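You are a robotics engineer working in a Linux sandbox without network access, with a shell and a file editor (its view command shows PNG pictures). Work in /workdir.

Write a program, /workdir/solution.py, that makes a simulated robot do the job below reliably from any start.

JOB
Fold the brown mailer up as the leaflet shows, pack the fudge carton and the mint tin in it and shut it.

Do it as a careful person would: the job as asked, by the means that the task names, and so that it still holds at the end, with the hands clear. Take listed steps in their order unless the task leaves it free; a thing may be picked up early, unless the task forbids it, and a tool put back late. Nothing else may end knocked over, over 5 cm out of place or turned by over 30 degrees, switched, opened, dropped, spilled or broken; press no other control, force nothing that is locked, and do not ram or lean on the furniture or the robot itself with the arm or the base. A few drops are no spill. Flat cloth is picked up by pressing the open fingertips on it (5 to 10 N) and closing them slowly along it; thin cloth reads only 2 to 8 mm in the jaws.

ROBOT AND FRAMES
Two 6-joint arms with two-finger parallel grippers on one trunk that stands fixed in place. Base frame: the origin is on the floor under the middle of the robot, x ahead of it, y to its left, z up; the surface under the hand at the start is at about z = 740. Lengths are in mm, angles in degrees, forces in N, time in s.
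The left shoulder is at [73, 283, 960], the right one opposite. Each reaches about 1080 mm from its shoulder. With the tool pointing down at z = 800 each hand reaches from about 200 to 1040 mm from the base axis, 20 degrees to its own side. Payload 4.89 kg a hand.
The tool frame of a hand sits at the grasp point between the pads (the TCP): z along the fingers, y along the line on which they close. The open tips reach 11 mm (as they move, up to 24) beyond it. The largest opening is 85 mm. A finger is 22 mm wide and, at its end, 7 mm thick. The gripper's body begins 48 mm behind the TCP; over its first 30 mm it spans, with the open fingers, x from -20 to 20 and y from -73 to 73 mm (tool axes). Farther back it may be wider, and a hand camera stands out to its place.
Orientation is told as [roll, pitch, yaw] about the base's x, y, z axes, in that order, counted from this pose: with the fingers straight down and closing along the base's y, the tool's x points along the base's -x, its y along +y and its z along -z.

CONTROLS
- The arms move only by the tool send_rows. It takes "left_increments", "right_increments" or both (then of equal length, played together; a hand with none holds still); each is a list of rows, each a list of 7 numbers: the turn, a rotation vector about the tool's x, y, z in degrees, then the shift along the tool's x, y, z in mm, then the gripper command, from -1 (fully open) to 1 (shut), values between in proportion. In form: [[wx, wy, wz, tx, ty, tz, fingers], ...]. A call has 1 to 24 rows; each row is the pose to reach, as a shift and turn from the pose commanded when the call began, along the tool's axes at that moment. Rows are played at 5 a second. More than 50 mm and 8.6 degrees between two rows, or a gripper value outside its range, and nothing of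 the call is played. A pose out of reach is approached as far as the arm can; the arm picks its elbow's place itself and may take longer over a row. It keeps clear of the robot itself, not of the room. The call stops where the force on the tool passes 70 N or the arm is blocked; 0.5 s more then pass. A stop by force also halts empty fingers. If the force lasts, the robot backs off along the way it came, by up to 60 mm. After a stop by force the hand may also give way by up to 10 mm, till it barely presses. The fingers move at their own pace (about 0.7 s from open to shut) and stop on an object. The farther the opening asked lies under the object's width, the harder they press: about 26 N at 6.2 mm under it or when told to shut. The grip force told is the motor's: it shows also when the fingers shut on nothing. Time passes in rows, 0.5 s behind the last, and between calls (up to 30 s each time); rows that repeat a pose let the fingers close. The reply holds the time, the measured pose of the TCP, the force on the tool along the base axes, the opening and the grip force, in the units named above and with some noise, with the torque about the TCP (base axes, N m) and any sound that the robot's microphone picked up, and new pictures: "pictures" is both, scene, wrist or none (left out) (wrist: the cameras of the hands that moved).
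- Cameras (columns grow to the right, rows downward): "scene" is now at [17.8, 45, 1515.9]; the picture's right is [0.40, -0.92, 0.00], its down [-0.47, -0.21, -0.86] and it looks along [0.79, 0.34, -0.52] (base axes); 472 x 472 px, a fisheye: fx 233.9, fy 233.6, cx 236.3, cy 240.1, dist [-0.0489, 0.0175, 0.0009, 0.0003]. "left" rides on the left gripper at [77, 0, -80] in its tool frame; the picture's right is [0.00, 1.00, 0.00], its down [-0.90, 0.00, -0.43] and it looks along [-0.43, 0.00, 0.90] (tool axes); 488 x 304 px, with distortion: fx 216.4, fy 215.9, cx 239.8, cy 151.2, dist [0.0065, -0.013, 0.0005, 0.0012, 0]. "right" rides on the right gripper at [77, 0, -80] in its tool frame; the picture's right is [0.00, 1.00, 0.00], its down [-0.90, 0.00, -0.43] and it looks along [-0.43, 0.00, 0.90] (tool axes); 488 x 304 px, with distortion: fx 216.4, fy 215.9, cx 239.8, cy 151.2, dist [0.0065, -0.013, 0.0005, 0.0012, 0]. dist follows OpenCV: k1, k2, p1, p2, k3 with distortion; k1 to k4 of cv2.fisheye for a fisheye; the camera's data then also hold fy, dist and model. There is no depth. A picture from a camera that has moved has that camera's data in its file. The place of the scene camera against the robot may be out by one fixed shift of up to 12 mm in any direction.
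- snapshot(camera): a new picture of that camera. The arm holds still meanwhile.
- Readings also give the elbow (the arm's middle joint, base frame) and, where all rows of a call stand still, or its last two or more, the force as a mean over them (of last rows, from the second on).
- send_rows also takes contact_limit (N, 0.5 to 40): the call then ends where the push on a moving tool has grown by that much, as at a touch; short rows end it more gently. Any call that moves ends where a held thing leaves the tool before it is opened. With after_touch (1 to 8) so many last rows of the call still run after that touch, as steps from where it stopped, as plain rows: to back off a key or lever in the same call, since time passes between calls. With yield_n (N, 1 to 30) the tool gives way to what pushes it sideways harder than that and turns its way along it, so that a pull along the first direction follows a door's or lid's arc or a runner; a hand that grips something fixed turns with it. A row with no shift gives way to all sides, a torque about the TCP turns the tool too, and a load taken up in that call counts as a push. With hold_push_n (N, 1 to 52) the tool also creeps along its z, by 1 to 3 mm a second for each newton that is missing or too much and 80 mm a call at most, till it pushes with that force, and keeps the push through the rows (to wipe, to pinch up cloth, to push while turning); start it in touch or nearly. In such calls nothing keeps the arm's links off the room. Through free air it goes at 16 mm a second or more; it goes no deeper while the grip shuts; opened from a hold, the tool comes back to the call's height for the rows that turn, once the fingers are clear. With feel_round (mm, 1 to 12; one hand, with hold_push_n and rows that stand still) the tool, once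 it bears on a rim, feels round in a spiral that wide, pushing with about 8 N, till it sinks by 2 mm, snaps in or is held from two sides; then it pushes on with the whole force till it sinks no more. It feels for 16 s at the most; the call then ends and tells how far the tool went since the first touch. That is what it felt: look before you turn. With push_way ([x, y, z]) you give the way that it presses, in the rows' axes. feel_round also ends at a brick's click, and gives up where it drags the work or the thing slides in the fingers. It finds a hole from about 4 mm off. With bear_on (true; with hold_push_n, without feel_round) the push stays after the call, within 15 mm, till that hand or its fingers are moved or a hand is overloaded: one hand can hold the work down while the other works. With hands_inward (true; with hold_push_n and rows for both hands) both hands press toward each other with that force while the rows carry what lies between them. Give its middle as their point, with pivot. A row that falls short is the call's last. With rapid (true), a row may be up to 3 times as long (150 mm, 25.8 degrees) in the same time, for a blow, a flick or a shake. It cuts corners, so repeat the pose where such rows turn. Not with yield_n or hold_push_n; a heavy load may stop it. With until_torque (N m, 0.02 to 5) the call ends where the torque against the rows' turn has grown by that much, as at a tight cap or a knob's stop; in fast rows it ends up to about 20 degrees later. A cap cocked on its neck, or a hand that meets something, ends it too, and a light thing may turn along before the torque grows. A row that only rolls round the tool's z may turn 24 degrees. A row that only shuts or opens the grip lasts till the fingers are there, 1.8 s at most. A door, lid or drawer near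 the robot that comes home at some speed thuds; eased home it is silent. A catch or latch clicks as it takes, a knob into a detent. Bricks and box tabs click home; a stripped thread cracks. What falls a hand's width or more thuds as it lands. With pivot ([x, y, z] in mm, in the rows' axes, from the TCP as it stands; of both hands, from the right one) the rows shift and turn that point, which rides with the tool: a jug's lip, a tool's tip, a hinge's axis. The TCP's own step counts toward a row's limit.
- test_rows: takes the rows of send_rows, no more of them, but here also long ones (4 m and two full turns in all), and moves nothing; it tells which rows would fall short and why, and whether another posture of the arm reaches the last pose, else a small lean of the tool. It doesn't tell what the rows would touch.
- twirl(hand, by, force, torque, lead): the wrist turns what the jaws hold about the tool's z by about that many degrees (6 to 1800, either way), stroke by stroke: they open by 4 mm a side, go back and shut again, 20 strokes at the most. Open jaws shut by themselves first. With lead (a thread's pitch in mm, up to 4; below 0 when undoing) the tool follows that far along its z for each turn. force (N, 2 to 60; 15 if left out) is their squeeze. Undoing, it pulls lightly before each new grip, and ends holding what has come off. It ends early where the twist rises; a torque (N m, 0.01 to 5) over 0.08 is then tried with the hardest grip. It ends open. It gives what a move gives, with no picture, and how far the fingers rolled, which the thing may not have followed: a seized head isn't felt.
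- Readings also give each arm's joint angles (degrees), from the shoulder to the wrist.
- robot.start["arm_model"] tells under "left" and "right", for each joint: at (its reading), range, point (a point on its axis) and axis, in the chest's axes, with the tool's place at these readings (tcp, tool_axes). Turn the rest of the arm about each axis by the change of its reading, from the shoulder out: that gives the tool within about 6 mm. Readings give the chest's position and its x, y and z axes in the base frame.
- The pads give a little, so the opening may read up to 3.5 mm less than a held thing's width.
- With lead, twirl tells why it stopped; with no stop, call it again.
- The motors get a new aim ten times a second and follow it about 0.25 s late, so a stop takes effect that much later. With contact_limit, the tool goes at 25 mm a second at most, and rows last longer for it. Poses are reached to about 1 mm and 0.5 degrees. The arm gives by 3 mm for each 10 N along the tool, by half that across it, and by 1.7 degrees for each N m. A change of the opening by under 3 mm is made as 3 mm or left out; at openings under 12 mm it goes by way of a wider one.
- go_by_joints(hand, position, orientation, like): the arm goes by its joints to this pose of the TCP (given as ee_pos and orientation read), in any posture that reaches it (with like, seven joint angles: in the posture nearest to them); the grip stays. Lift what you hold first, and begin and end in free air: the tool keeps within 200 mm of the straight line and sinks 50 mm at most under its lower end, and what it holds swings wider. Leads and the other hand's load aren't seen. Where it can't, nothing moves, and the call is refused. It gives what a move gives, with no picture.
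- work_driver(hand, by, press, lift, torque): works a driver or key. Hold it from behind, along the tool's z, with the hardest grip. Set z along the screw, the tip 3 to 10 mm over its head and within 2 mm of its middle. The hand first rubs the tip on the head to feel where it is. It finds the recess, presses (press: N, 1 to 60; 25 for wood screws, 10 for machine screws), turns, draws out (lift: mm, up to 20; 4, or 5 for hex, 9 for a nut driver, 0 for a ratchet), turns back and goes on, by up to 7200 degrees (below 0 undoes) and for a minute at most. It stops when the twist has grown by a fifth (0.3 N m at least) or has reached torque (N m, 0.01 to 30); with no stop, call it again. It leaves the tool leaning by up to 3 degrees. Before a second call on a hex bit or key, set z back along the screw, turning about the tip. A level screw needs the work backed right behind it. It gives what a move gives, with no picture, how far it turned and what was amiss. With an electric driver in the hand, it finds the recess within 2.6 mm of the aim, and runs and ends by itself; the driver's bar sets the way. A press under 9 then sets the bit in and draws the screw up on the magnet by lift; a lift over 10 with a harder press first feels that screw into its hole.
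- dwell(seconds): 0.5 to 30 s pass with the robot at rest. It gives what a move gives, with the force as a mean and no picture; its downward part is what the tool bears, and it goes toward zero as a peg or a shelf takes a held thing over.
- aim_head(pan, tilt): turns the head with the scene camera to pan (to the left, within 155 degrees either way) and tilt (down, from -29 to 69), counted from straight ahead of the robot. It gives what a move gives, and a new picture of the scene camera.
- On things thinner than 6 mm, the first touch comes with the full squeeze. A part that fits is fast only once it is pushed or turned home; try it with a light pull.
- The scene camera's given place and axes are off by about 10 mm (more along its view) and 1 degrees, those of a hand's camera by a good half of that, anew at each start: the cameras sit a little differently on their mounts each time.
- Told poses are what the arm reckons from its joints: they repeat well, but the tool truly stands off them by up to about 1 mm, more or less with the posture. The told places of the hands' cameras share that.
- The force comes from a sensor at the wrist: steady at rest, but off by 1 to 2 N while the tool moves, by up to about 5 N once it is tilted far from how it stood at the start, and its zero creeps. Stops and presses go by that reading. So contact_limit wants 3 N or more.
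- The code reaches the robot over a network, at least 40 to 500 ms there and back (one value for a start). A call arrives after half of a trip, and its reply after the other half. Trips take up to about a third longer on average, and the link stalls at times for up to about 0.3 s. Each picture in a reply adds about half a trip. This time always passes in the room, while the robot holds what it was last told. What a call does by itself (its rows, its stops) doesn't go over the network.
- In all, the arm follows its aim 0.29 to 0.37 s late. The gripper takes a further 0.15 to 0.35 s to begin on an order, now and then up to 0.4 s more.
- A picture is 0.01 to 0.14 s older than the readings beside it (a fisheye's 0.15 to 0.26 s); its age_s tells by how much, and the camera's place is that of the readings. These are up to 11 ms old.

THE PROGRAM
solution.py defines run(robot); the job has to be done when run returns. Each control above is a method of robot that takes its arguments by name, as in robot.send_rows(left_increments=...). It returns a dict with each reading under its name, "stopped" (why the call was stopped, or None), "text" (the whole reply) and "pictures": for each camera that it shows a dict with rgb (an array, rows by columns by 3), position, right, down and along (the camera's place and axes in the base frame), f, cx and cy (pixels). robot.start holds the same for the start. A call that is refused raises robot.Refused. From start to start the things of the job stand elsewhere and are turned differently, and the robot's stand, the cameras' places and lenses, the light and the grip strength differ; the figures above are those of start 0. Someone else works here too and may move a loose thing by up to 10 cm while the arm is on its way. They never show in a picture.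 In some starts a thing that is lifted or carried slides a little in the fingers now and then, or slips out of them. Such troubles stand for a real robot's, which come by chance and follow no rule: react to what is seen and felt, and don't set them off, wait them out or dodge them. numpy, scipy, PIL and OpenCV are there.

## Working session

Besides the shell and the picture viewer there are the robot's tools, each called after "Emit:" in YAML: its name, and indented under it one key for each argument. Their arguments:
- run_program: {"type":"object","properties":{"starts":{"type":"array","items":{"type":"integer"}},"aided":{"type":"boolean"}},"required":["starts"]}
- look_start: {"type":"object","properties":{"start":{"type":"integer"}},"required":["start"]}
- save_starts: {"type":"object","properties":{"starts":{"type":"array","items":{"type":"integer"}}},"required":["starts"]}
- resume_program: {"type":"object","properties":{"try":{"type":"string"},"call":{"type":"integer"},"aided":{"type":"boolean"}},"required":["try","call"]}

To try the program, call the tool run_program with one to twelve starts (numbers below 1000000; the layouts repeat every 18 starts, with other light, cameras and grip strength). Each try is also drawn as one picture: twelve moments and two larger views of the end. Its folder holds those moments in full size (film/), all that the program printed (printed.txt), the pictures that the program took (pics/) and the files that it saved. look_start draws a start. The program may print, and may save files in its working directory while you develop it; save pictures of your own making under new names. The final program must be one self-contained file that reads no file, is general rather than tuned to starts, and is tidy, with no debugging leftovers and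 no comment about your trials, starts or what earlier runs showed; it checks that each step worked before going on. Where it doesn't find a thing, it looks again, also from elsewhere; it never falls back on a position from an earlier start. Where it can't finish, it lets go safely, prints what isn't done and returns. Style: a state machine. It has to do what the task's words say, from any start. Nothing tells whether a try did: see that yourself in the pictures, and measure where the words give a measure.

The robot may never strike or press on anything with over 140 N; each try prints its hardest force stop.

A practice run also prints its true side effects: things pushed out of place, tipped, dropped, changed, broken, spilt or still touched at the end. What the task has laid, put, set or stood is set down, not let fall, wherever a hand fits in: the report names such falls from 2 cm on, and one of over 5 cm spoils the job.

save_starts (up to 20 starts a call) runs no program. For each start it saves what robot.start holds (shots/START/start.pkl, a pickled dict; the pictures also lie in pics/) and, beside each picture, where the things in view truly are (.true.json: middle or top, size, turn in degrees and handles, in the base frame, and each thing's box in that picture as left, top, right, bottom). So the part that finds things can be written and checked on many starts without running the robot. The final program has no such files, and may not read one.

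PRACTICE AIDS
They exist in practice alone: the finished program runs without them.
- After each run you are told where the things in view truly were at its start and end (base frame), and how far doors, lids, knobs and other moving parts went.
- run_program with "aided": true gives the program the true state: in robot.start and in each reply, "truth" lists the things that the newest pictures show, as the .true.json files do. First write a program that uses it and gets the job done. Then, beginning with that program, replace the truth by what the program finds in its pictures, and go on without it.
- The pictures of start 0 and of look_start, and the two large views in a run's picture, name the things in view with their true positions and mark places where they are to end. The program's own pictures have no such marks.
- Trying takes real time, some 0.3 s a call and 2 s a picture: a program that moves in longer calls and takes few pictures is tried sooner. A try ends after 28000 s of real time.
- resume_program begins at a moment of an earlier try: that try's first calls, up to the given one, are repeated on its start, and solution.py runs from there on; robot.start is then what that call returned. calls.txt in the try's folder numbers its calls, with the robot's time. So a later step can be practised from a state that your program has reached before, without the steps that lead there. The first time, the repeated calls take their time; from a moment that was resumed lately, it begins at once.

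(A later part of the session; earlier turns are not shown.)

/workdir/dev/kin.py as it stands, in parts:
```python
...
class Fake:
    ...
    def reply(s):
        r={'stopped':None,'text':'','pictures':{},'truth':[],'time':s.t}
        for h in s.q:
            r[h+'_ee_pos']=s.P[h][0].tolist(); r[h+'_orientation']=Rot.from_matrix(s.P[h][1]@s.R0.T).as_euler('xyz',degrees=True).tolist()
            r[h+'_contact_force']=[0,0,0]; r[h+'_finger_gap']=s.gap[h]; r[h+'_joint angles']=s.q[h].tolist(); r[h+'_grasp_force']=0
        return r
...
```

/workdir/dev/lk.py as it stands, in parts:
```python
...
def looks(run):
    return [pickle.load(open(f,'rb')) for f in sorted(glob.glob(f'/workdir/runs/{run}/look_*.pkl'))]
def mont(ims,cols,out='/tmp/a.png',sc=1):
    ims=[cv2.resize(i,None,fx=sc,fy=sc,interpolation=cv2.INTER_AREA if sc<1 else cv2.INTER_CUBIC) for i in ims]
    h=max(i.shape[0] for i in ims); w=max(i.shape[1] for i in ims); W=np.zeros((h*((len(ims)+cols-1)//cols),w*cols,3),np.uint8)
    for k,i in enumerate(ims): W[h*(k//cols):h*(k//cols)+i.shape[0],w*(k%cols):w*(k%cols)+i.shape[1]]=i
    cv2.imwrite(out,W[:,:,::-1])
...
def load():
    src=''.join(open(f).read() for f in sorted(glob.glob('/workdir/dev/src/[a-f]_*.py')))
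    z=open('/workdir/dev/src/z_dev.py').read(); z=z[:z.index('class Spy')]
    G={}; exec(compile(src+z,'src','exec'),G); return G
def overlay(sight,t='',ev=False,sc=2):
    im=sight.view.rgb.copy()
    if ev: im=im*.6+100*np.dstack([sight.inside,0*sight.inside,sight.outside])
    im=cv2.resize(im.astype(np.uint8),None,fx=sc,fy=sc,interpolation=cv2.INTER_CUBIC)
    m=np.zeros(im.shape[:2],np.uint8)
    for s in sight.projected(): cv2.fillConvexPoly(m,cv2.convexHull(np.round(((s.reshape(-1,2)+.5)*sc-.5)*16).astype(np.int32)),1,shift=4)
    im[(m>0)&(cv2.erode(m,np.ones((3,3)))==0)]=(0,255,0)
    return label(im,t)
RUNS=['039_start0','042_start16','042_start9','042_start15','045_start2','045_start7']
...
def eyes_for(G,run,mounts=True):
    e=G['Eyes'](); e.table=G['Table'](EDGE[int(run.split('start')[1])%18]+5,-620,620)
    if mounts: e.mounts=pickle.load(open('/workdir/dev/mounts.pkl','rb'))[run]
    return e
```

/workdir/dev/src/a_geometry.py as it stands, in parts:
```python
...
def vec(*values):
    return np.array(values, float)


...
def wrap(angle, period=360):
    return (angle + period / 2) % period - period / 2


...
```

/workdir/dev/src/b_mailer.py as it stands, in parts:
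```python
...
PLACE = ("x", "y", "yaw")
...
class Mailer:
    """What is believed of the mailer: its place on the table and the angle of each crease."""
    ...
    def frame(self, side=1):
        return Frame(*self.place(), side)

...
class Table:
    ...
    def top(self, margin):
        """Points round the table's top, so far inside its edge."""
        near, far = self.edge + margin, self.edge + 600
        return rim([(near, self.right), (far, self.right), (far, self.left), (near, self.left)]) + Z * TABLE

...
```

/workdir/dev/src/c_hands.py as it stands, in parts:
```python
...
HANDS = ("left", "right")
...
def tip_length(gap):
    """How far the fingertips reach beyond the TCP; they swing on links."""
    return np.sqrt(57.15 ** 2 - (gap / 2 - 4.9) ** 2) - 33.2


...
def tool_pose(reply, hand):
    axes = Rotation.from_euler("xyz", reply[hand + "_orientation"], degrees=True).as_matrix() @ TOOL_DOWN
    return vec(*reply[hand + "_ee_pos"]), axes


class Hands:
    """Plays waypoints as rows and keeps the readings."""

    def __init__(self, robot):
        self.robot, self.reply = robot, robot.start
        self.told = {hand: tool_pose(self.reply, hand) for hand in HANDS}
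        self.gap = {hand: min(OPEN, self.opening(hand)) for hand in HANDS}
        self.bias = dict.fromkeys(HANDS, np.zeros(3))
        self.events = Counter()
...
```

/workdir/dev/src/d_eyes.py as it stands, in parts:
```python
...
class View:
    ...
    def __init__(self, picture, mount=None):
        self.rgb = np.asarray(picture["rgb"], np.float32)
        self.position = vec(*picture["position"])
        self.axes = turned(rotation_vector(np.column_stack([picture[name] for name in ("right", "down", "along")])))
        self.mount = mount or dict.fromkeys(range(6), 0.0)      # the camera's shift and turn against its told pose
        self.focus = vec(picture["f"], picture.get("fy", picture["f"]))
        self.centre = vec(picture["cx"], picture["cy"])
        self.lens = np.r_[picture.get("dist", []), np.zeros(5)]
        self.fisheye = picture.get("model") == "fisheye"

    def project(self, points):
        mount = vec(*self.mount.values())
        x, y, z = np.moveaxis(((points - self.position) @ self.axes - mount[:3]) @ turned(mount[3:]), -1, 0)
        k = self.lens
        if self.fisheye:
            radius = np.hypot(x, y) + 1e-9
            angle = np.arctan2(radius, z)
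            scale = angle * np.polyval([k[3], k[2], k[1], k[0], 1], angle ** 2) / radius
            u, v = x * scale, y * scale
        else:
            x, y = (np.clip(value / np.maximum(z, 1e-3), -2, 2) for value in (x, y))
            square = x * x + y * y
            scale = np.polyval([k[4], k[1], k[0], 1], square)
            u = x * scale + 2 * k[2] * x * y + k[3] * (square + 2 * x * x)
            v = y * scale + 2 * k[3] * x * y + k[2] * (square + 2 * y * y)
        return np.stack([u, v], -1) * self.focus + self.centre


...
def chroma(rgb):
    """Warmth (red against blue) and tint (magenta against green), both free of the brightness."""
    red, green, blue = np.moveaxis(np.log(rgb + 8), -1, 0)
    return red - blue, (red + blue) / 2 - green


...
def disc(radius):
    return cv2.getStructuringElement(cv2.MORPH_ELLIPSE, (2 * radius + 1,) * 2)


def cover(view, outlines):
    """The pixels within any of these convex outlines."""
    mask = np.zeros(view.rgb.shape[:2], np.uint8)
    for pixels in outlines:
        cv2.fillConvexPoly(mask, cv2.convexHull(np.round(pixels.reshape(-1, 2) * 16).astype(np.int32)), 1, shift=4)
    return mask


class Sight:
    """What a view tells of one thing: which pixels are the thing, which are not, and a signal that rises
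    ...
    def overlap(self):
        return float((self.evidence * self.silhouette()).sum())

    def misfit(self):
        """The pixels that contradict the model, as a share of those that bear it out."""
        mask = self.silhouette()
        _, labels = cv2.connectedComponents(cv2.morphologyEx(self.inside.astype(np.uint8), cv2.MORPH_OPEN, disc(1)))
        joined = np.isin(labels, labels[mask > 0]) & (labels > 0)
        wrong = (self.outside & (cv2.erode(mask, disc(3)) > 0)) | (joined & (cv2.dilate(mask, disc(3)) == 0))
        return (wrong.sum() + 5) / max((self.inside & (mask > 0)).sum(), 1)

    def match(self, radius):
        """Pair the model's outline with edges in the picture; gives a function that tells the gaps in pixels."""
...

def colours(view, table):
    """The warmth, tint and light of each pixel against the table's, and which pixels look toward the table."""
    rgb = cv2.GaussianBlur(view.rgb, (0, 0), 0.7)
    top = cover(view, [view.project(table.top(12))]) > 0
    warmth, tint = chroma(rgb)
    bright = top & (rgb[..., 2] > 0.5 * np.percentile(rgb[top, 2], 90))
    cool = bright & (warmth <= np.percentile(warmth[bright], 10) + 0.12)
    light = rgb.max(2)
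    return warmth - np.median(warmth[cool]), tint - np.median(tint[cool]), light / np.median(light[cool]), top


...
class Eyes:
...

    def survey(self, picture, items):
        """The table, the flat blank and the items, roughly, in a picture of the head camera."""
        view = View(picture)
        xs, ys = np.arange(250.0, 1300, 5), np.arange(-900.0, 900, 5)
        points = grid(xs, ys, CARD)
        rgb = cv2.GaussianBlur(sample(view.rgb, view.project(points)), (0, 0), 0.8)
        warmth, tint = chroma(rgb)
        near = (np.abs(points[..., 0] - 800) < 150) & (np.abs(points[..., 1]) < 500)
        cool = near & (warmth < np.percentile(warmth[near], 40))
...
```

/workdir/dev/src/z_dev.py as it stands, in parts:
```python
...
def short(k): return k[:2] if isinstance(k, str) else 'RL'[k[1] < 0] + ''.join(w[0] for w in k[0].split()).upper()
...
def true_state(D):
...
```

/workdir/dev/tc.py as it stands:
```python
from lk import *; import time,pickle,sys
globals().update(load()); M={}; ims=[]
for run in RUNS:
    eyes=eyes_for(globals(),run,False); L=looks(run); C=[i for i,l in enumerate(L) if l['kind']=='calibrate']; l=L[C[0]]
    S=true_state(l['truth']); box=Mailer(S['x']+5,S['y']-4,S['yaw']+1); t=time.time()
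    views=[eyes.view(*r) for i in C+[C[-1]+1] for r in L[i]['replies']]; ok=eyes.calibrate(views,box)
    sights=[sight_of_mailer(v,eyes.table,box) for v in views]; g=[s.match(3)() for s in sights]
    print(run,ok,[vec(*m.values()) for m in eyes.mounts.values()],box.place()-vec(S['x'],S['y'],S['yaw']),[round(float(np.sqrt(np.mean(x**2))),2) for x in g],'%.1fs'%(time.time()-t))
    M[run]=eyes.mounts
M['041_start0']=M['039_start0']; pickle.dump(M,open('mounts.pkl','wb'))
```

View /tmp/a.png

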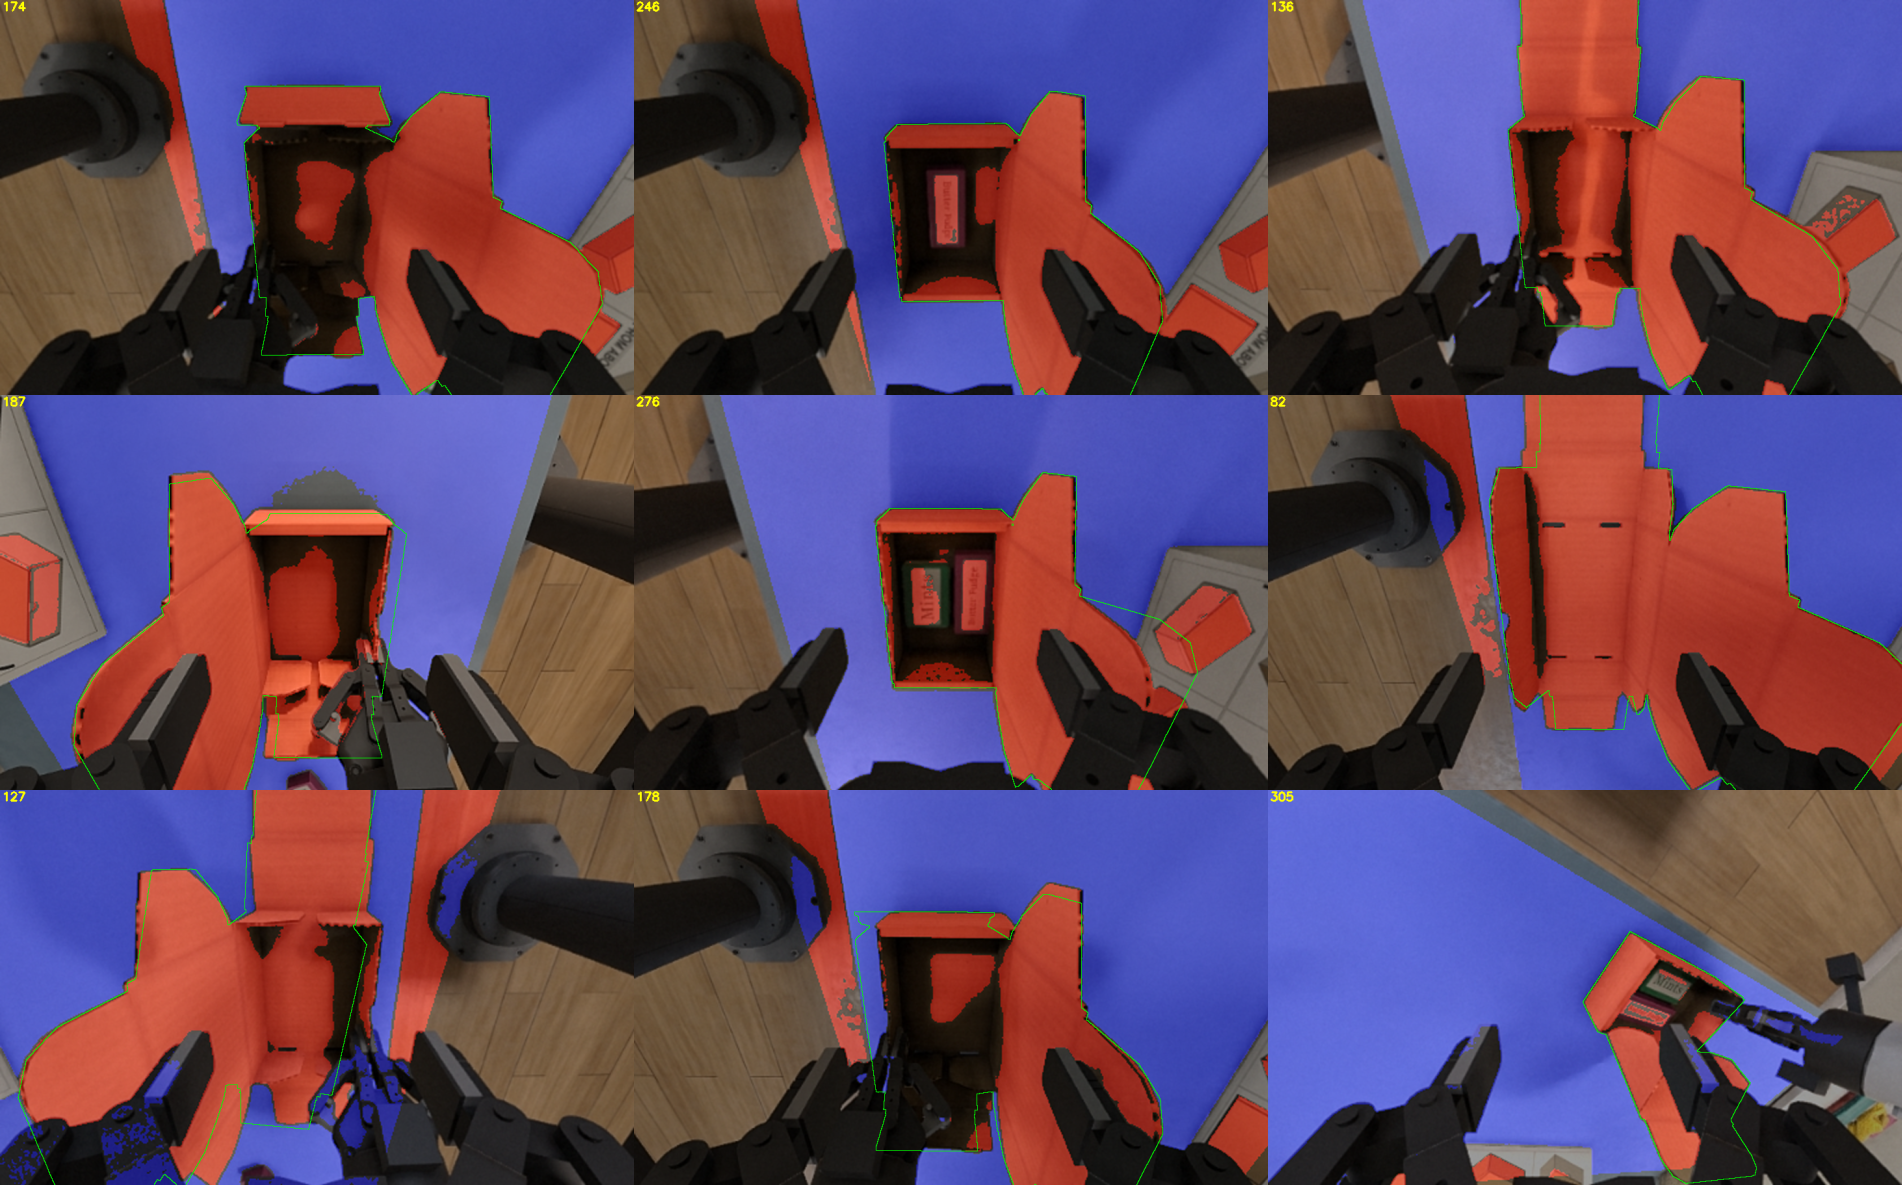

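```bash
cd /workdir/dev; python3 - <<'E'
p='src/c_hands.py'; s=open(p).read()
s=s.replace('''class Hands:''','''def hand_parts(reply, hand):
    """The corners of convex parts that enclose a hand, in the base frame."""
    place, axes = tool_pose(reply, hand)
    half, tip = reply[hand + "_finger_gap"] / 2, tip_length(reply[hand + "_finger_gap"])
    parts = [((-20, 20), [(y, z) for y in (-45, 45) for z in (-66, -100)]),
             ((-58, 97), [(y, z) for y in (-20, 20) for z in (-85, -126)]),
             ((-40, 40), [(y, z) for y in (-40, 40) for z in (-100, -300)])]
    for side in (1, -1):
        finger = [(half, tip), (half + 7, tip), (half + 14, tip - 8), (half + 14, tip - 45), (half, tip - 45)]
        links = [(half, tip - 38), (half + 30, tip - 45), (68, -66), (68, -95), (5, -78)]
        parts += [((-width, width), [(side * y, z) for y, z in part]) for width, part in ((11, finger), (19, links))]
    return [place + np.array([(x, y, z) for x in xs for y, z in part]) @ axes.T for xs, part in parts]


class Hands:''')
open(p,'w').write(s)
p='src/d_eyes.py'; s=open(p).read()
s=s.replace('''            x, y = (np.clip(value / np.maximum(z, 1e-3), -2, 2) for value in (x, y))
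            square = x * x + y * y
            scale = np.polyval([k[4], k[1], k[0], 1], square)
            u = x * scale + 2 * k[2] * x * y + k[3] * (square + 2 * x * x)
            v = y * scale + 2 * k[3] * x * y + k[2] * (square + 2 * y * y)
''','''            x, y = x / np.maximum(z, 3), y / np.maximum(z, 3)
            square = np.minimum(x * x + y * y, 2)
            scale = np.polyval([k[4], k[1], k[0], 1], square) + 2 * np.clip(k[3] * x + k[2] * y, -0.01, 0.01)
            u, v = x * scale + k[3] * square, y * scale + k[2] * square
''')
s=s.replace('''        self.mount = mount or dict.fromkeys(range(6), 0.0)      # the camera's shift and turn against its told pose
''','''        self.mount = mount or dict.fromkeys(range(6), 0.0)      # the camera's shift and turn against its told pose
''')
a=s.index("def colours(view, table):"); b=s.index("    def survey(")
s=s[:a]+'''class HandView(View):
    """A hand camera's picture, with its colours measured against the table's."""

    def __init__(self, reply, hand, mount, table):
        super().__init__(reply["pictures"][hand], mount)
        corners = table.top(15)
        ahead = corners[(corners - self.position) @ self.axes[:, 2] > 20]
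        hands = cover(self, [self.project(part) for hand in HANDS for part in hand_parts(reply, hand)])
        # The floor has the card's colour, so only pixels count that have the table behind them.
        self.usable = cover(self, [self.project(ahead)]) > cv2.dilate(hands, disc(4))
        rgb = cv2.GaussianBlur(self.rgb, (0, 0), 0.7)
        (warmth, tint), light = chroma(rgb), rgb.max(2)
        bright = self.usable & (rgb[..., 2] >= 0.5 * np.percentile(rgb[self.usable, 2], 90))
        cool = bright & (warmth <= np.percentile(warmth[bright], 10) + 0.12)
        self.warmth, self.tint = warmth - np.median(warmth[cool]), tint - np.median(tint[cool])
        self.light = light / np.median(light[cool])
        self.blue = self.usable & (np.abs(self.warmth) < 0.2) & (np.abs(self.tint) < 0.07) & (self.light > 0.25)
        self.card = self.usable & (self.warmth > 0.4) & (np.abs(self.tint) < 0.15)


def without_specks(mask, radius):
    return cv2.morphologyEx(mask.astype(np.uint8), cv2.MORPH_OPEN, disc(radius)) > 0


def distance_to(mask):
    return cv2.distanceTransform((~mask).astype(np.uint8), cv2.DIST_L2, 3)


def sight_of_mailer(view, box):
    """Card that lies nearer to paper than to the table may be a drawing on the leaflet."""
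    paper = without_specks(view.usable & ~view.card & ~view.blue & (view.light > 0.7), 2)
    card = view.card & (distance_to(without_specks(view.blue, 2)) <= distance_to(paper))
    red, _, blue = np.moveaxis(view.rgb, -1, 0)
    return Sight(view, box, card, view.blue, blue - red * blue[card].sum() / (red[card].sum() + 1))


# Something to be fitted: a dict, a key in it, the change that moves the outline by about a millimetre, and how
# firmly the former value is believed.
Unknown = namedtuple("Unknown", "values key scale belief")


def unknowns_of(thing, keys):
    return [Unknown(thing.state, key, 0.4 if key == "yaw" else 1.0, 1.0 if key in PLACE else 0.05) for key in keys]


def values_of(unknowns):
    return vec(*(unknown.values[unknown.key] / unknown.scale for unknown in unknowns))


def nudge(unknown, amount):
    unknown.values[unknown.key] += amount * unknown.scale


def climb(sights, unknowns, steps):
    """Coarse search: change one unknown at a time while the overlap grows."""
    def merit():
        return sum(sight.overlap() for sight in sights) - 4 * np.abs(values_of(unknowns) - start).sum()

    start = values_of(unknowns)
    best = merit()
    for step in steps:
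        for _ in range(8):
            before = best
            for unknown in unknowns:
                for amount in (step, -step):
                    nudge(unknown, amount)
                    score = merit()
                    if score > best:
                        best = score
                        break
                    nudge(unknown, -amount)
            if best == before:
                break


def refine(sights, unknowns, radii):
    """Fine fit: least squares on the gaps between outline and edges. Gives the number of edges that fit."""
    start, beliefs = values_of(unknowns), np.diag([unknown.belief for unknown in unknowns])
    for radius in radii:
        matches = [sight.match(radius) for sight in sights]
        gaps, slopes = np.concatenate([match() for match in matches]), []
        for unknown in unknowns:
            nudge(unknown, 0.1)
            slopes.append((np.concatenate([match() for match in matches]) - gaps) / 0.1)
            nudge(unknown, -0.1)
        weighted = np.array(slopes) / (1 + (3 * gaps / radius) ** 2)
        pull = weighted @ gaps + beliefs @ (values_of(unknowns) - start)
        for unknown, amount in zip(unknowns, np.linalg.solve(weighted @ np.array(slopes).T + beliefs, -pull)):
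            nudge(unknown, np.clip(amount, -8, 8))
    return (np.abs(gaps) < 1.5).sum()


class Eyes:
    def __init__(self):
        self.table = None
        self.mounts = {hand: dict.fromkeys(range(6), 0.0) for hand in HANDS}

    def view(self, reply, hand):
        return HandView(reply, hand, self.mounts[hand], self.table)

    def calibrate(self, views, box):
        """Fit the cameras' mounts together with the flat blank's place."""
        sights, place = [sight_of_mailer(view, box) for view in views], unknowns_of(box, PLACE)
        climb(sights, place, (16, 6))
        mounts = [Unknown(mount, key, 1.0 if key < 3 else 0.2, 0.05) for mount in self.mounts.values() for key in mount]
        edges = refine(sights, place + mounts, (12, 10, 8, 6, 4, 3, 2, 2, 2))
        return edges > 80 * len(views) and max(sight.misfit() for sight in sights) < 0.1

    def fit_mailer(self, views, box, free):
        """Fit these parts of the mailer's state. False, with the state kept, if the views don't bear it out."""
        before, unknowns = dict(box.state), unknowns_of(box, free)
        sights = [sight_of_mailer(view, box) for view in views]
        self.edges = refine(sights, unknowns, (14, 10, 8, 6, 4, 3, 2, 2))
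        self.sights, self.misfit = sights, max(sight.misfit() for sight in sights)
        return True

'''+s[b:]
open(p,'w').write(s)
E
sed -i 's/sight_of_mailer(v,eyes.table,box)/sight_of_mailer(v,box)/' tc.py; python3 tc.py | cut -c1-130
cat > tm.py <<'E'
from lk import *; import time,pickle,sys
from collections import defaultdict
globals().update(load()); ims=[]; ST=defaultdict(list)
show=[a for a in sys.argv[1:] if ':' in a]
for run in RUNS[1:]+['041_start0']:
    s0=run.split('start')[1]
    eyes=eyes_for(globals(),run)
    for l in looks(run):
        if l['kind']!='mailer' or show and f"{s0}:{l['n']}" not in show: continue
        S=true_state(l['truth']); box=Mailer(0,0,0); box.state.update(l['before']); t=time.time(); free=l['free']
        if l['state']=='inner_wall': free=[k for k in free if k!='back']; box['back']=89
        if l['state']=='wing': free=[k for k in free if k!='flap']; box['flap']=0
        views=[eyes.view(*r) for r in l['replies']]; ok=eyes.fit_mailer(views,box,free)
        E={k:wrap(box[k]-S[k]) for k in free if k in S}
        for k,e in E.items(): ST[short(k)].append(e)
        ST['edges'].append(eyes.edges)
        if not show and ok and all(abs(e)<(2 if k in('x','y') else 1 if k=='yaw' else 3 if k in('back','lid','front') else 7) for k,e in E.items()) and eyes.misfit<.015: continue
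        print(f"{s0}:{l['n']}",l['state'][:8],ok and '' ,'%.3f'%eyes.misfit,eyes.edges,*['%s%+.1f'%(short(k),E[k]) if k in S else '%s=%.0f'%(short(k),box[k]) for k in free])
        if show: ims+=[overlay(s,f"{l['n']}",ev='ev' in sys.argv) for s in eyes.sights]
print(*['%s %.1f~%.1f'%(k,np.mean(v),np.std(v)) for k,v in ST.items()],min(ST['edges']),sep='; ')
if ims: mont(ims,3,sc=.65)
E
python3 tm.py
```

```text
Traceback (most recent call last):
  File "/workdir/dev/tc.py", line 6, in <module>
    views=[eyes.view(*r) for i in C+[C[-1]+1] for r in L[i]['replies']]; ok=eyes.calibrate(views,box)
           ~~~~~~~~~^^^^
  File "src", line 604, in view
  File "src", line 518, in __init__
IndexError: index -1 is out of bounds for axis 0 with size 0
Traceback (most recent call last):
  File "/workdir/dev/tm.py", line 13, in <module>
    views=[eyes.view(*r) for r in l['replies']]; ok=eyes.fit_mailer(views,box,free)
           ~~~~~~~~~^^^^
  File "src", line 604, in view
  File "src", line 518, in __init__
IndexError: index -1 is out of bounds for axis 0 with size 0
```

```bash
cd /workdir/dev && wc -l src/*.py && cat src/a_geometry.py src/b_mailer.py
```

```text
   79 src/a_geometry.py
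  125 src/b_mailer.py
  170 src/c_hands.py
  279 src/d_eyes.py
  114 src/e_aims.py
  575 src/f_job.py
  148 src/z_dev.py
 1490 total
"""Fold a mailer as its leaflet shows, pack a fudge carton and a mint tin in it, and shut it.

Lengths are in mm, angles in degrees, forces in N. The mailer's frame has its origin on the table under the
middle of the floor panel, y toward the lid and z up. Every one-sided step is written for the +x side; the
other hand does it in the mirrored frame.
"""
import re
from collections import Counter, namedtuple

import cv2
import numpy as np
from scipy.spatial.transform import Rotation

# ------------------------------------------------------------------------------------------------- geometry

TABLE = 740.0
X, Y, Z = np.eye(3)


class Trouble(Exception):
    """The job cannot go on."""


def vec(*values):
    return np.array(values, float)


def sin(angle):
    return np.sin(np.radians(angle))


def cos(angle):
    return np.cos(np.radians(angle))


def wrap(angle, period=360):
    return (angle + period / 2) % period - period / 2


def norm(vector):
    return np.linalg.norm(vector, axis=-1)


def unit(vector):
    return np.asarray(vector, float) / np.linalg.norm(vector, axis=-1, keepdims=True)


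def turned(rotation_vector):
    return cv2.Rodrigues(np.radians(np.asarray(rotation_vector, float)))[0]


def rotation_vector(matrix):
    return Rotation.from_matrix(matrix).as_rotvec(degrees=True)


def heading(azimuth):
    return vec(cos(azimuth), sin(azimuth), 0)


def raised(direction, angle):
    """A level direction, raised toward z."""
    return direction * cos(angle) + Z * sin(angle)


class Frame:
    """A frame on the table. With side -1 its x axis is mirrored, and so are the tool's poses in it."""

    def __init__(self, x=0.0, y=0.0, yaw=0.0, side=1):
        self.origin = vec(x, y, TABLE)
        self.axes = turned(Z * yaw) @ np.diag([side, 1.0, 1.0])
        self.flip = np.diag([1.0, side, 1.0])

    def to_base(self, points):
        return self.origin + np.asarray(points, float) @ self.axes.T

    def from_base(self, points):
        return (np.asarray(points, float) - self.origin) @ self.axes


# ----------------------------------------------------------------------------------------------- the things

CARD = 2.8
HALF_WIDTH, HALF_DEPTH = 88.2, 54.0                 # the floor, from its middle to the creases
EAR_CREASE, WING_CREASE = 84.9, 77.0                # from the middle line
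WALL, RIDGE, LID = 59.0, 6.7, 104.6                 # from crease to crease
FRONT_EDGE = -112.0
LID_HINGE = vec(0, HALF_DEPTH + 0.6, CARD / 2 + WALL)
PLACE = ("x", "y", "yaw")

Panel = namedtuple("Panel", "parent crease away outline")


def cut_blank():
    """The panels of the flat blank. Those that come in pairs are keyed (name, side)."""
    def both_halves(half):
        return half + [(-x, y) for x, y in reversed(half)]

    panels = {
        "floor": Panel(None, (0, 0), (0, 1), both_halves([(88.2, -54), (88.2, 54)])),
        "front": Panel("floor", (0, -54), (0, -1), both_halves([(84.9, -112), (84.9, -54)])),
        "back": Panel("floor", (0, 54), (0, 1), both_halves([(84.9, 54), (84.9, 113)])),
        "lid": Panel("back", (0, 113), (0, 1), both_halves([(77, 113), (77, 217.6)])),
        "flap": Panel("lid", (0, 217.6), (0, 1), both_halves([(73, 217.6), (73, 252), (67, 264.5), (55, 270.5)])),
    }
    ear = [(84.9, 56.5), (134.5, 56.5), (134.5, 96), (110, 109.5), (84.9, 111)]
    paired = {
        "front ear": ("front", [(x, -y) for x, y in ear]),
        "back ear": ("back", ear),
        "outer": ("floor", [(88.2, -55.5), (147.3, -55.5), (147.3, 55.5), (88.2, 55.5)]),
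        "ridge": ("outer", [(147.3, -52), (154, -52), (154, 52), (147.3, 52)]),
        "inner": ("ridge", [(154, -51), (212, -49), (212, 49), (154, 51)]),
        "wing": ("lid", [(77, 116), (93, 120), (110, 135), (127.5, 160), (127.5, 194), (77, 212)]),
    }
    for side in (1, -1):
        for name, (parent, outline) in paired.items():
            points = [(side * x, y) for x, y in outline]
            panels[name, side] = Panel(parent if parent in panels else (parent, side), points[0], (side, 0), points)
    return panels


def rim(outline):
    """Points along an outline, some 6 mm apart."""
    corners = np.column_stack([outline, np.zeros(len(outline))])
    return np.vstack([np.linspace(a, b, max(1, round(norm(b - a) / 6)), endpoint=False)
                      for a, b in zip(corners, np.roll(corners, -1, 0))])


PANELS = cut_blank()
RIMS = {name: rim(panel.outline) for name, panel in PANELS.items()}


class Mailer:
    """What is believed of the mailer: its place on the table and the angle of each crease."""

    def __init__(self, x, y, yaw):
        self.state = dict.fromkeys(PANELS, 0.0)
        self.put(x, y, yaw)

    def __getitem__(self, key):
        return self.state[key]

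    def __setitem__(self, key, value):
        self.state[key] = value

    def put(self, x, y, yaw):
        self.state.update(x=x, y=y, yaw=yaw)

    def place(self):
        return vec(self["x"], self["y"], self["yaw"])

    def frame(self, side=1):
        return Frame(*self.place(), side)

    def panel_poses(self):
        """For each panel the turn and shift that take the flat blank's points to the base frame."""
        frame = self.frame()
        poses = {"floor": (frame.axes, frame.to_base(Z * CARD / 2))}
        for name, panel in PANELS.items():
            if panel.parent is not None:
                fold = turned(vec(panel.away[1], -panel.away[0], 0) * self[name])
                crease = vec(*panel.crease, 0)
                axes, shift = poses[panel.parent]
                poses[name] = (axes @ fold, axes @ (crease - fold @ crease) + shift)
        return poses

    def slabs(self):
        """For each panel the rims of its two faces, in the base frame."""
        return [(RIMS[name] + vec(-1, 1)[:, None, None] * Z * CARD / 2) @ axes.T + shift
                for name, (axes, shift) in self.panel_poses().items()]


class Item:
    """A thing to pack: its size, its tint (1 pink, -1 green) and where it is believed to lie."""

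    def __init__(self, name, size, tint):
        self.name, self.size, self.tint = name, vec(*size), tint
        self.state = dict(x=0.0, y=0.0, yaw=0.0)
        self.foot = 0.0

    def middle(self):
        return vec(self.state["x"], self.state["y"], TABLE)

    def slabs(self):
        outline = rim(self.size[:2] / 2 * [(1, 1), (-1, 1), (-1, -1), (1, -1)]) + Z * self.foot
        return [Frame(**self.state).to_base([outline, outline + Z * self.size[2]])]


class Table:
    """The table's near edge (x) and its two ends (y)."""

    def __init__(self, edge, right, left):
        self.edge, self.right, self.left = edge, right, left

    def top(self, margin):
        """Points round the table's top, so far inside its edge."""
        near, far = self.edge + margin, self.edge + 600
        return rim([(near, self.right), (far, self.right), (far, self.left), (near, self.left)]) + Z * TABLE

    def spots(self):
        """Places within easy reach where an item may be set aside."""
        return [vec(x, y, TABLE) for x in np.arange(self.edge + 90, min(self.edge + 350, 900), 20)
                for y in np.arange(max(self.right + 80, -520), min(self.left - 80, 520), 20)]
```

```bash
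cd /workdir/dev && cat src/d_eyes.py
```

```text
# ------------------------------------------------------------------------------------------------- the eyes

class View:
    """A picture and the camera that took it."""

    def __init__(self, picture, mount=None):
        self.rgb = np.asarray(picture["rgb"], np.float32)
        self.position = vec(*picture["position"])
        self.axes = turned(rotation_vector(np.column_stack([picture[name] for name in ("right", "down", "along")])))
        self.mount = mount or dict.fromkeys(range(6), 0.0)      # the camera's shift and turn against its told pose
        self.focus = vec(picture["f"], picture.get("fy", picture["f"]))
        self.centre = vec(picture["cx"], picture["cy"])
        self.lens = np.r_[picture.get("dist", []), np.zeros(5)]
        self.fisheye = picture.get("model") == "fisheye"

    def project(self, points):
        mount = vec(*self.mount.values())
        x, y, z = np.moveaxis(((points - self.position) @ self.axes - mount[:3]) @ turned(mount[3:]), -1, 0)
        k = self.lens
        if self.fisheye:
            radius = np.hypot(x, y) + 1e-9
            angle = np.arctan2(radius, z)
            scale = angle * np.polyval([k[3], k[2], k[1], k[0], 1], angle ** 2) / radius
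            u, v = x * scale, y * scale
        else:
            x, y = x / np.maximum(z, 3), y / np.maximum(z, 3)
            square = np.minimum(x * x + y * y, 2)
            scale = np.polyval([k[4], k[1], k[0], 1], square) + 2 * np.clip(k[3] * x + k[2] * y, -0.01, 0.01)
            u, v = x * scale + k[3] * square, y * scale + k[2] * square
        return np.stack([u, v], -1) * self.focus + self.centre


def sample(image, pixels):
    return cv2.remap(image, pixels.astype(np.float32), None, cv2.INTER_LINEAR)


def grid(xs, ys, height):
    return np.stack(np.broadcast_arrays(xs[:, None], ys[None, :], TABLE + height), -1)


def chroma(rgb):
    """Warmth (red against blue) and tint (magenta against green), both free of the brightness."""
    red, green, blue = np.moveaxis(np.log(rgb + 8), -1, 0)
    return red - blue, (red + blue) / 2 - green


def blank_stencil(yaw, cell):
    """The flat blank (1) and a margin round it (-1), as a square array centred on the floor panel."""
    half = int(300 / cell)
    mask = np.zeros((2 * half + 1,) * 2, np.uint8)
    for panel in PANELS.values():
        corners = np.array(panel.outline) @ turned(Z * yaw)[:2, :2].T / cell + half
        cv2.fillConvexPoly(mask, np.round(corners[:, ::-1] * 16).astype(np.int32), 1, shift=4)
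    return 2 * mask.astype(np.float32) - cv2.dilate(mask, np.ones((2 * int(16 / cell) + 1,) * 2, np.uint8))


def match_blank(evidence, points, yaws):
    """The best place of the flat blank in a top view that holds 1 for card and -1 for table."""
    cell, best = points[1, 0, 0] - points[0, 0, 0], (-np.inf,)
    for yaw in yaws:
        stencil = blank_stencil(yaw, cell)
        score = cv2.filter2D(evidence, -1, stencil, borderType=cv2.BORDER_CONSTANT) / np.abs(stencil).sum()
        at = np.unravel_index(score.argmax(), score.shape)
        best = max(best, (score[at], *points[at][:2], yaw))
    return best


def disc(radius):
    return cv2.getStructuringElement(cv2.MORPH_ELLIPSE, (2 * radius + 1,) * 2)


def cover(view, outlines):
    """The pixels within any of these convex outlines."""
    mask = np.zeros(view.rgb.shape[:2], np.uint8)
    for pixels in outlines:
        cv2.fillConvexPoly(mask, cv2.convexHull(np.round(pixels.reshape(-1, 2) * 16).astype(np.int32)), 1, shift=4)
    return mask


class Sight:
    """What a view tells of one thing: which pixels are the thing, which are not, and a signal that rises
    where its outline is crossed outward."""

    def __init__(self, view, thing, inside, outside, signal):
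        self.view, self.thing, self.inside, self.outside, self.signal = view, thing, inside, outside, signal
        self.evidence = inside.astype(np.float32) - outside

    def projected(self):
        slabs = self.thing.slabs()
        ends = np.cumsum([slab.shape[1] for slab in slabs])[:-1]
        return np.split(self.view.project(np.concatenate(slabs, 1)), ends, 1)

    def silhouette(self):
        return cover(self.view, self.projected())

    def overlap(self):
        return float((self.evidence * self.silhouette()).sum())

    def misfit(self):
        """The pixels that contradict the model, as a share of those that bear it out."""
        mask = self.silhouette()
        _, labels = cv2.connectedComponents(cv2.morphologyEx(self.inside.astype(np.uint8), cv2.MORPH_OPEN, disc(1)))
        joined = np.isin(labels, labels[mask > 0]) & (labels > 0)
        wrong = (self.outside & (cv2.erode(mask, disc(3)) > 0)) | (joined & (cv2.dilate(mask, disc(3)) == 0))
        return (wrong.sum() + 5) / max((self.inside & (mask > 0)).sum(), 1)

    def match(self, radius):
        """Pair the model's outline with edges in the picture; gives a function that tells the gaps in pixels."""
        slabs = self.projected()
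        normals = []
        for slab in slabs:
            middle = slab.mean(0)
            normal = unit((np.roll(middle, -1, 0) - middle) @ [[0, 1], [-1, 0]] + 1e-9)
            normals.append(normal * np.sign(((middle - middle.mean(0)) * normal).sum(1))[:, None])
        normals, faces = np.vstack(normals), np.concatenate(slabs, 1)
        face, index = (faces * normals).sum(2).argmax(0), np.arange(len(normals))
        steps = np.arange(-radius - 3, radius + 3.1, 0.5)
        probes = faces[face, index, None] + normals[:, None] * steps[:, None]
        free = sample(self.silhouette().astype(np.float32), probes)[:, (steps >= 2) & (steps <= 4)].max(1) < 0.3
        signal, evidence = sample(self.signal, probes), sample(self.evidence, probes)
        rise = (signal[:, 7:-5] - signal[:, 5:-7]).clip(0)
        valid = (evidence[:, :-12] > 0.5) & (evidence[:, 12:] < -0.5)
        best = (rise * valid).argmax(1)
        weights = rise ** 2 * (np.abs(np.arange(rise.shape[1]) - best[:, None]) <= 3)
        offsets = weights @ steps[6:-6] / (weights.sum(1) + 1e-9)
        index = index[free & valid[index, best]]
        face, normals = face[index], normals[index]
        edges = (faces[face, index] * normals).sum(1) + offsets[index]
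        return lambda: (np.concatenate(self.projected(), 1)[face, index] * normals).sum(1) - edges


class HandView(View):
    """A hand camera's picture, with its colours measured against the table's."""

    def __init__(self, reply, hand, mount, table):
        super().__init__(reply["pictures"][hand], mount)
        corners = table.top(15)
        ahead = corners[(corners - self.position) @ self.axes[:, 2] > 20]
        hands = cover(self, [self.project(part) for hand in HANDS for part in hand_parts(reply, hand)])
        # The floor has the card's colour, so only pixels count that have the table behind them.
        self.usable = cover(self, [self.project(ahead)]) > cv2.dilate(hands, disc(4))
        rgb = cv2.GaussianBlur(self.rgb, (0, 0), 0.7)
        (warmth, tint), light = chroma(rgb), rgb.max(2)
        bright = self.usable & (rgb[..., 2] >= 0.5 * np.percentile(rgb[self.usable, 2], 90))
        cool = bright & (warmth <= np.percentile(warmth[bright], 10) + 0.12)
        self.warmth, self.tint = warmth - np.median(warmth[cool]), tint - np.median(tint[cool])
        self.light = light / np.median(light[cool])
        self.blue = self.usable & (np.abs(self.warmth) < 0.2) & (np.abs(self.tint) < 0.07) & (self.light > 0.25)
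        self.card = self.usable & (self.warmth > 0.4) & (np.abs(self.tint) < 0.15)


def without_specks(mask, radius):
    return cv2.morphologyEx(mask.astype(np.uint8), cv2.MORPH_OPEN, disc(radius)) > 0


def distance_to(mask):
    return cv2.distanceTransform((~mask).astype(np.uint8), cv2.DIST_L2, 3)


def sight_of_mailer(view, box):
    """Card that lies nearer to paper than to the table may be a drawing on the leaflet."""
    paper = without_specks(view.usable & ~view.card & ~view.blue & (view.light > 0.7), 2)
    card = view.card & (distance_to(without_specks(view.blue, 2)) <= distance_to(paper))
    red, _, blue = np.moveaxis(view.rgb, -1, 0)
    return Sight(view, box, card, view.blue, blue - red * blue[card].sum() / (red[card].sum() + 1))


# Something to be fitted: a dict, a key in it, the change that moves the outline by about a millimetre, and how
# firmly the former value is believed.
Unknown = namedtuple("Unknown", "values key scale belief")


def unknowns_of(thing, keys):
    return [Unknown(thing.state, key, 0.4 if key == "yaw" else 1.0, 1.0 if key in PLACE else 0.05) for key in keys]


def values_of(unknowns):
    return vec(*(unknown.values[unknown.key] / unknown.scale for unknown in unknowns))


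def nudge(unknown, amount):
    unknown.values[unknown.key] += amount * unknown.scale


def climb(sights, unknowns, steps):
    """Coarse search: change one unknown at a time while the overlap grows."""
    def merit():
        return sum(sight.overlap() for sight in sights) - 4 * np.abs(values_of(unknowns) - start).sum()

    start = values_of(unknowns)
    best = merit()
    for step in steps:
        for _ in range(8):
            before = best
            for unknown in unknowns:
                for amount in (step, -step):
                    nudge(unknown, amount)
                    score = merit()
                    if score > best:
                        best = score
                        break
                    nudge(unknown, -amount)
            if best == before:
                break


def refine(sights, unknowns, radii):
    """Fine fit: least squares on the gaps between outline and edges. Gives the number of edges that fit."""
    start, beliefs = values_of(unknowns), np.diag([unknown.belief for unknown in unknowns])
    for radius in radii:
        matches = [sight.match(radius) for sight in sights]
        gaps, slopes = np.concatenate([match() for match in matches]), []
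        for unknown in unknowns:
            nudge(unknown, 0.1)
            slopes.append((np.concatenate([match() for match in matches]) - gaps) / 0.1)
            nudge(unknown, -0.1)
        weighted = np.array(slopes) / (1 + (3 * gaps / radius) ** 2)
        pull = weighted @ gaps + beliefs @ (values_of(unknowns) - start)
        for unknown, amount in zip(unknowns, np.linalg.solve(weighted @ np.array(slopes).T + beliefs, -pull)):
            nudge(unknown, np.clip(amount, -8, 8))
    return (np.abs(gaps) < 1.5).sum()


class Eyes:
    def __init__(self):
        self.table = None
        self.mounts = {hand: dict.fromkeys(range(6), 0.0) for hand in HANDS}

    def view(self, reply, hand):
        return HandView(reply, hand, self.mounts[hand], self.table)

    def calibrate(self, views, box):
        """Fit the cameras' mounts together with the flat blank's place."""
        sights, place = [sight_of_mailer(view, box) for view in views], unknowns_of(box, PLACE)
        climb(sights, place, (16, 6))
        mounts = [Unknown(mount, key, 1.0 if key < 3 else 0.2, 0.05) for mount in self.mounts.values() for key in mount]
        edges = refine(sights, place + mounts, (12, 10, 8, 6, 4, 3, 2, 2, 2))
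        return edges > 80 * len(views) and max(sight.misfit() for sight in sights) < 0.1

    def fit_mailer(self, views, box, free):
        """Fit these parts of the mailer's state. False, with the state kept, if the views don't bear it out."""
        before, unknowns = dict(box.state), unknowns_of(box, free)
        sights = [sight_of_mailer(view, box) for view in views]
        self.edges = refine(sights, unknowns, (14, 10, 8, 6, 4, 3, 2, 2))
        self.sights, self.misfit = sights, max(sight.misfit() for sight in sights)
        return True

    def survey(self, picture, items):
        """The table, the flat blank and the items, roughly, in a picture of the head camera."""
        view = View(picture)
        xs, ys = np.arange(250.0, 1300, 5), np.arange(-900.0, 900, 5)
        points = grid(xs, ys, CARD)
        rgb = cv2.GaussianBlur(sample(view.rgb, view.project(points)), (0, 0), 0.8)
        warmth, tint = chroma(rgb)
        near = (np.abs(points[..., 0] - 800) < 150) & (np.abs(points[..., 1]) < 500)
        cool = near & (warmth < np.percentile(warmth[near], 40))
        table_warmth, table_tint, light = (np.median(value[cool]) for value in (warmth, tint, rgb[..., 2]))
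        warmth, tint = warmth - table_warmth, tint - table_tint
        blue = (np.abs(warmth) < 0.15) & (np.abs(tint) < 0.06) & (rgb[..., 2] > 0.5 * light)
        _, labels = cv2.connectedComponents(cv2.morphologyEx(blue.astype(np.uint8), cv2.MORPH_OPEN, np.ones((3, 3))))
        blue = (labels > 0) & (np.bincount(labels[cool], minlength=labels.max() + 1) > 200)[labels]
        edge = np.percentile(xs[blue[:, np.abs(ys) < 450].argmax(0)], 30) + 18
        band = blue[(xs > edge + 20) & (xs < edge + 250)]
        table = Table(edge, np.median(ys[band.argmax(1)]), np.median(ys[::-1][band[:, ::-1].argmax(1)]))
        top = ((points[..., 0] > edge - 10) & (points[..., 0] < edge + 650)
               & (points[..., 1] > table.right) & (points[..., 1] < table.left))
        evidence = (top & (warmth > 0.5) & (np.abs(tint) < 0.15)).astype(np.float32) - blue
        yaw = match_blank(evidence, points, np.arange(-180, 180, 6))[3]
        score, *place = match_blank(evidence, points, yaw + np.arange(-4, 5))
        found = score > 0.55
        for item in items:
            tint = chroma(sample(view.rgb, view.project(grid(xs, ys, item.size[2] / 2))))[1] - table_tint
            strength = cv2.GaussianBlur(np.clip(item.tint * tint - 0.06, 0, 0.2) * top, (0, 0), 5)
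            at = np.unravel_index(strength.argmax(), strength.shape)
            item.state.update(zip("xy", points[at]))
            found &= strength[at] > 0.01
        return table, Mailer(*place) if found else None
```

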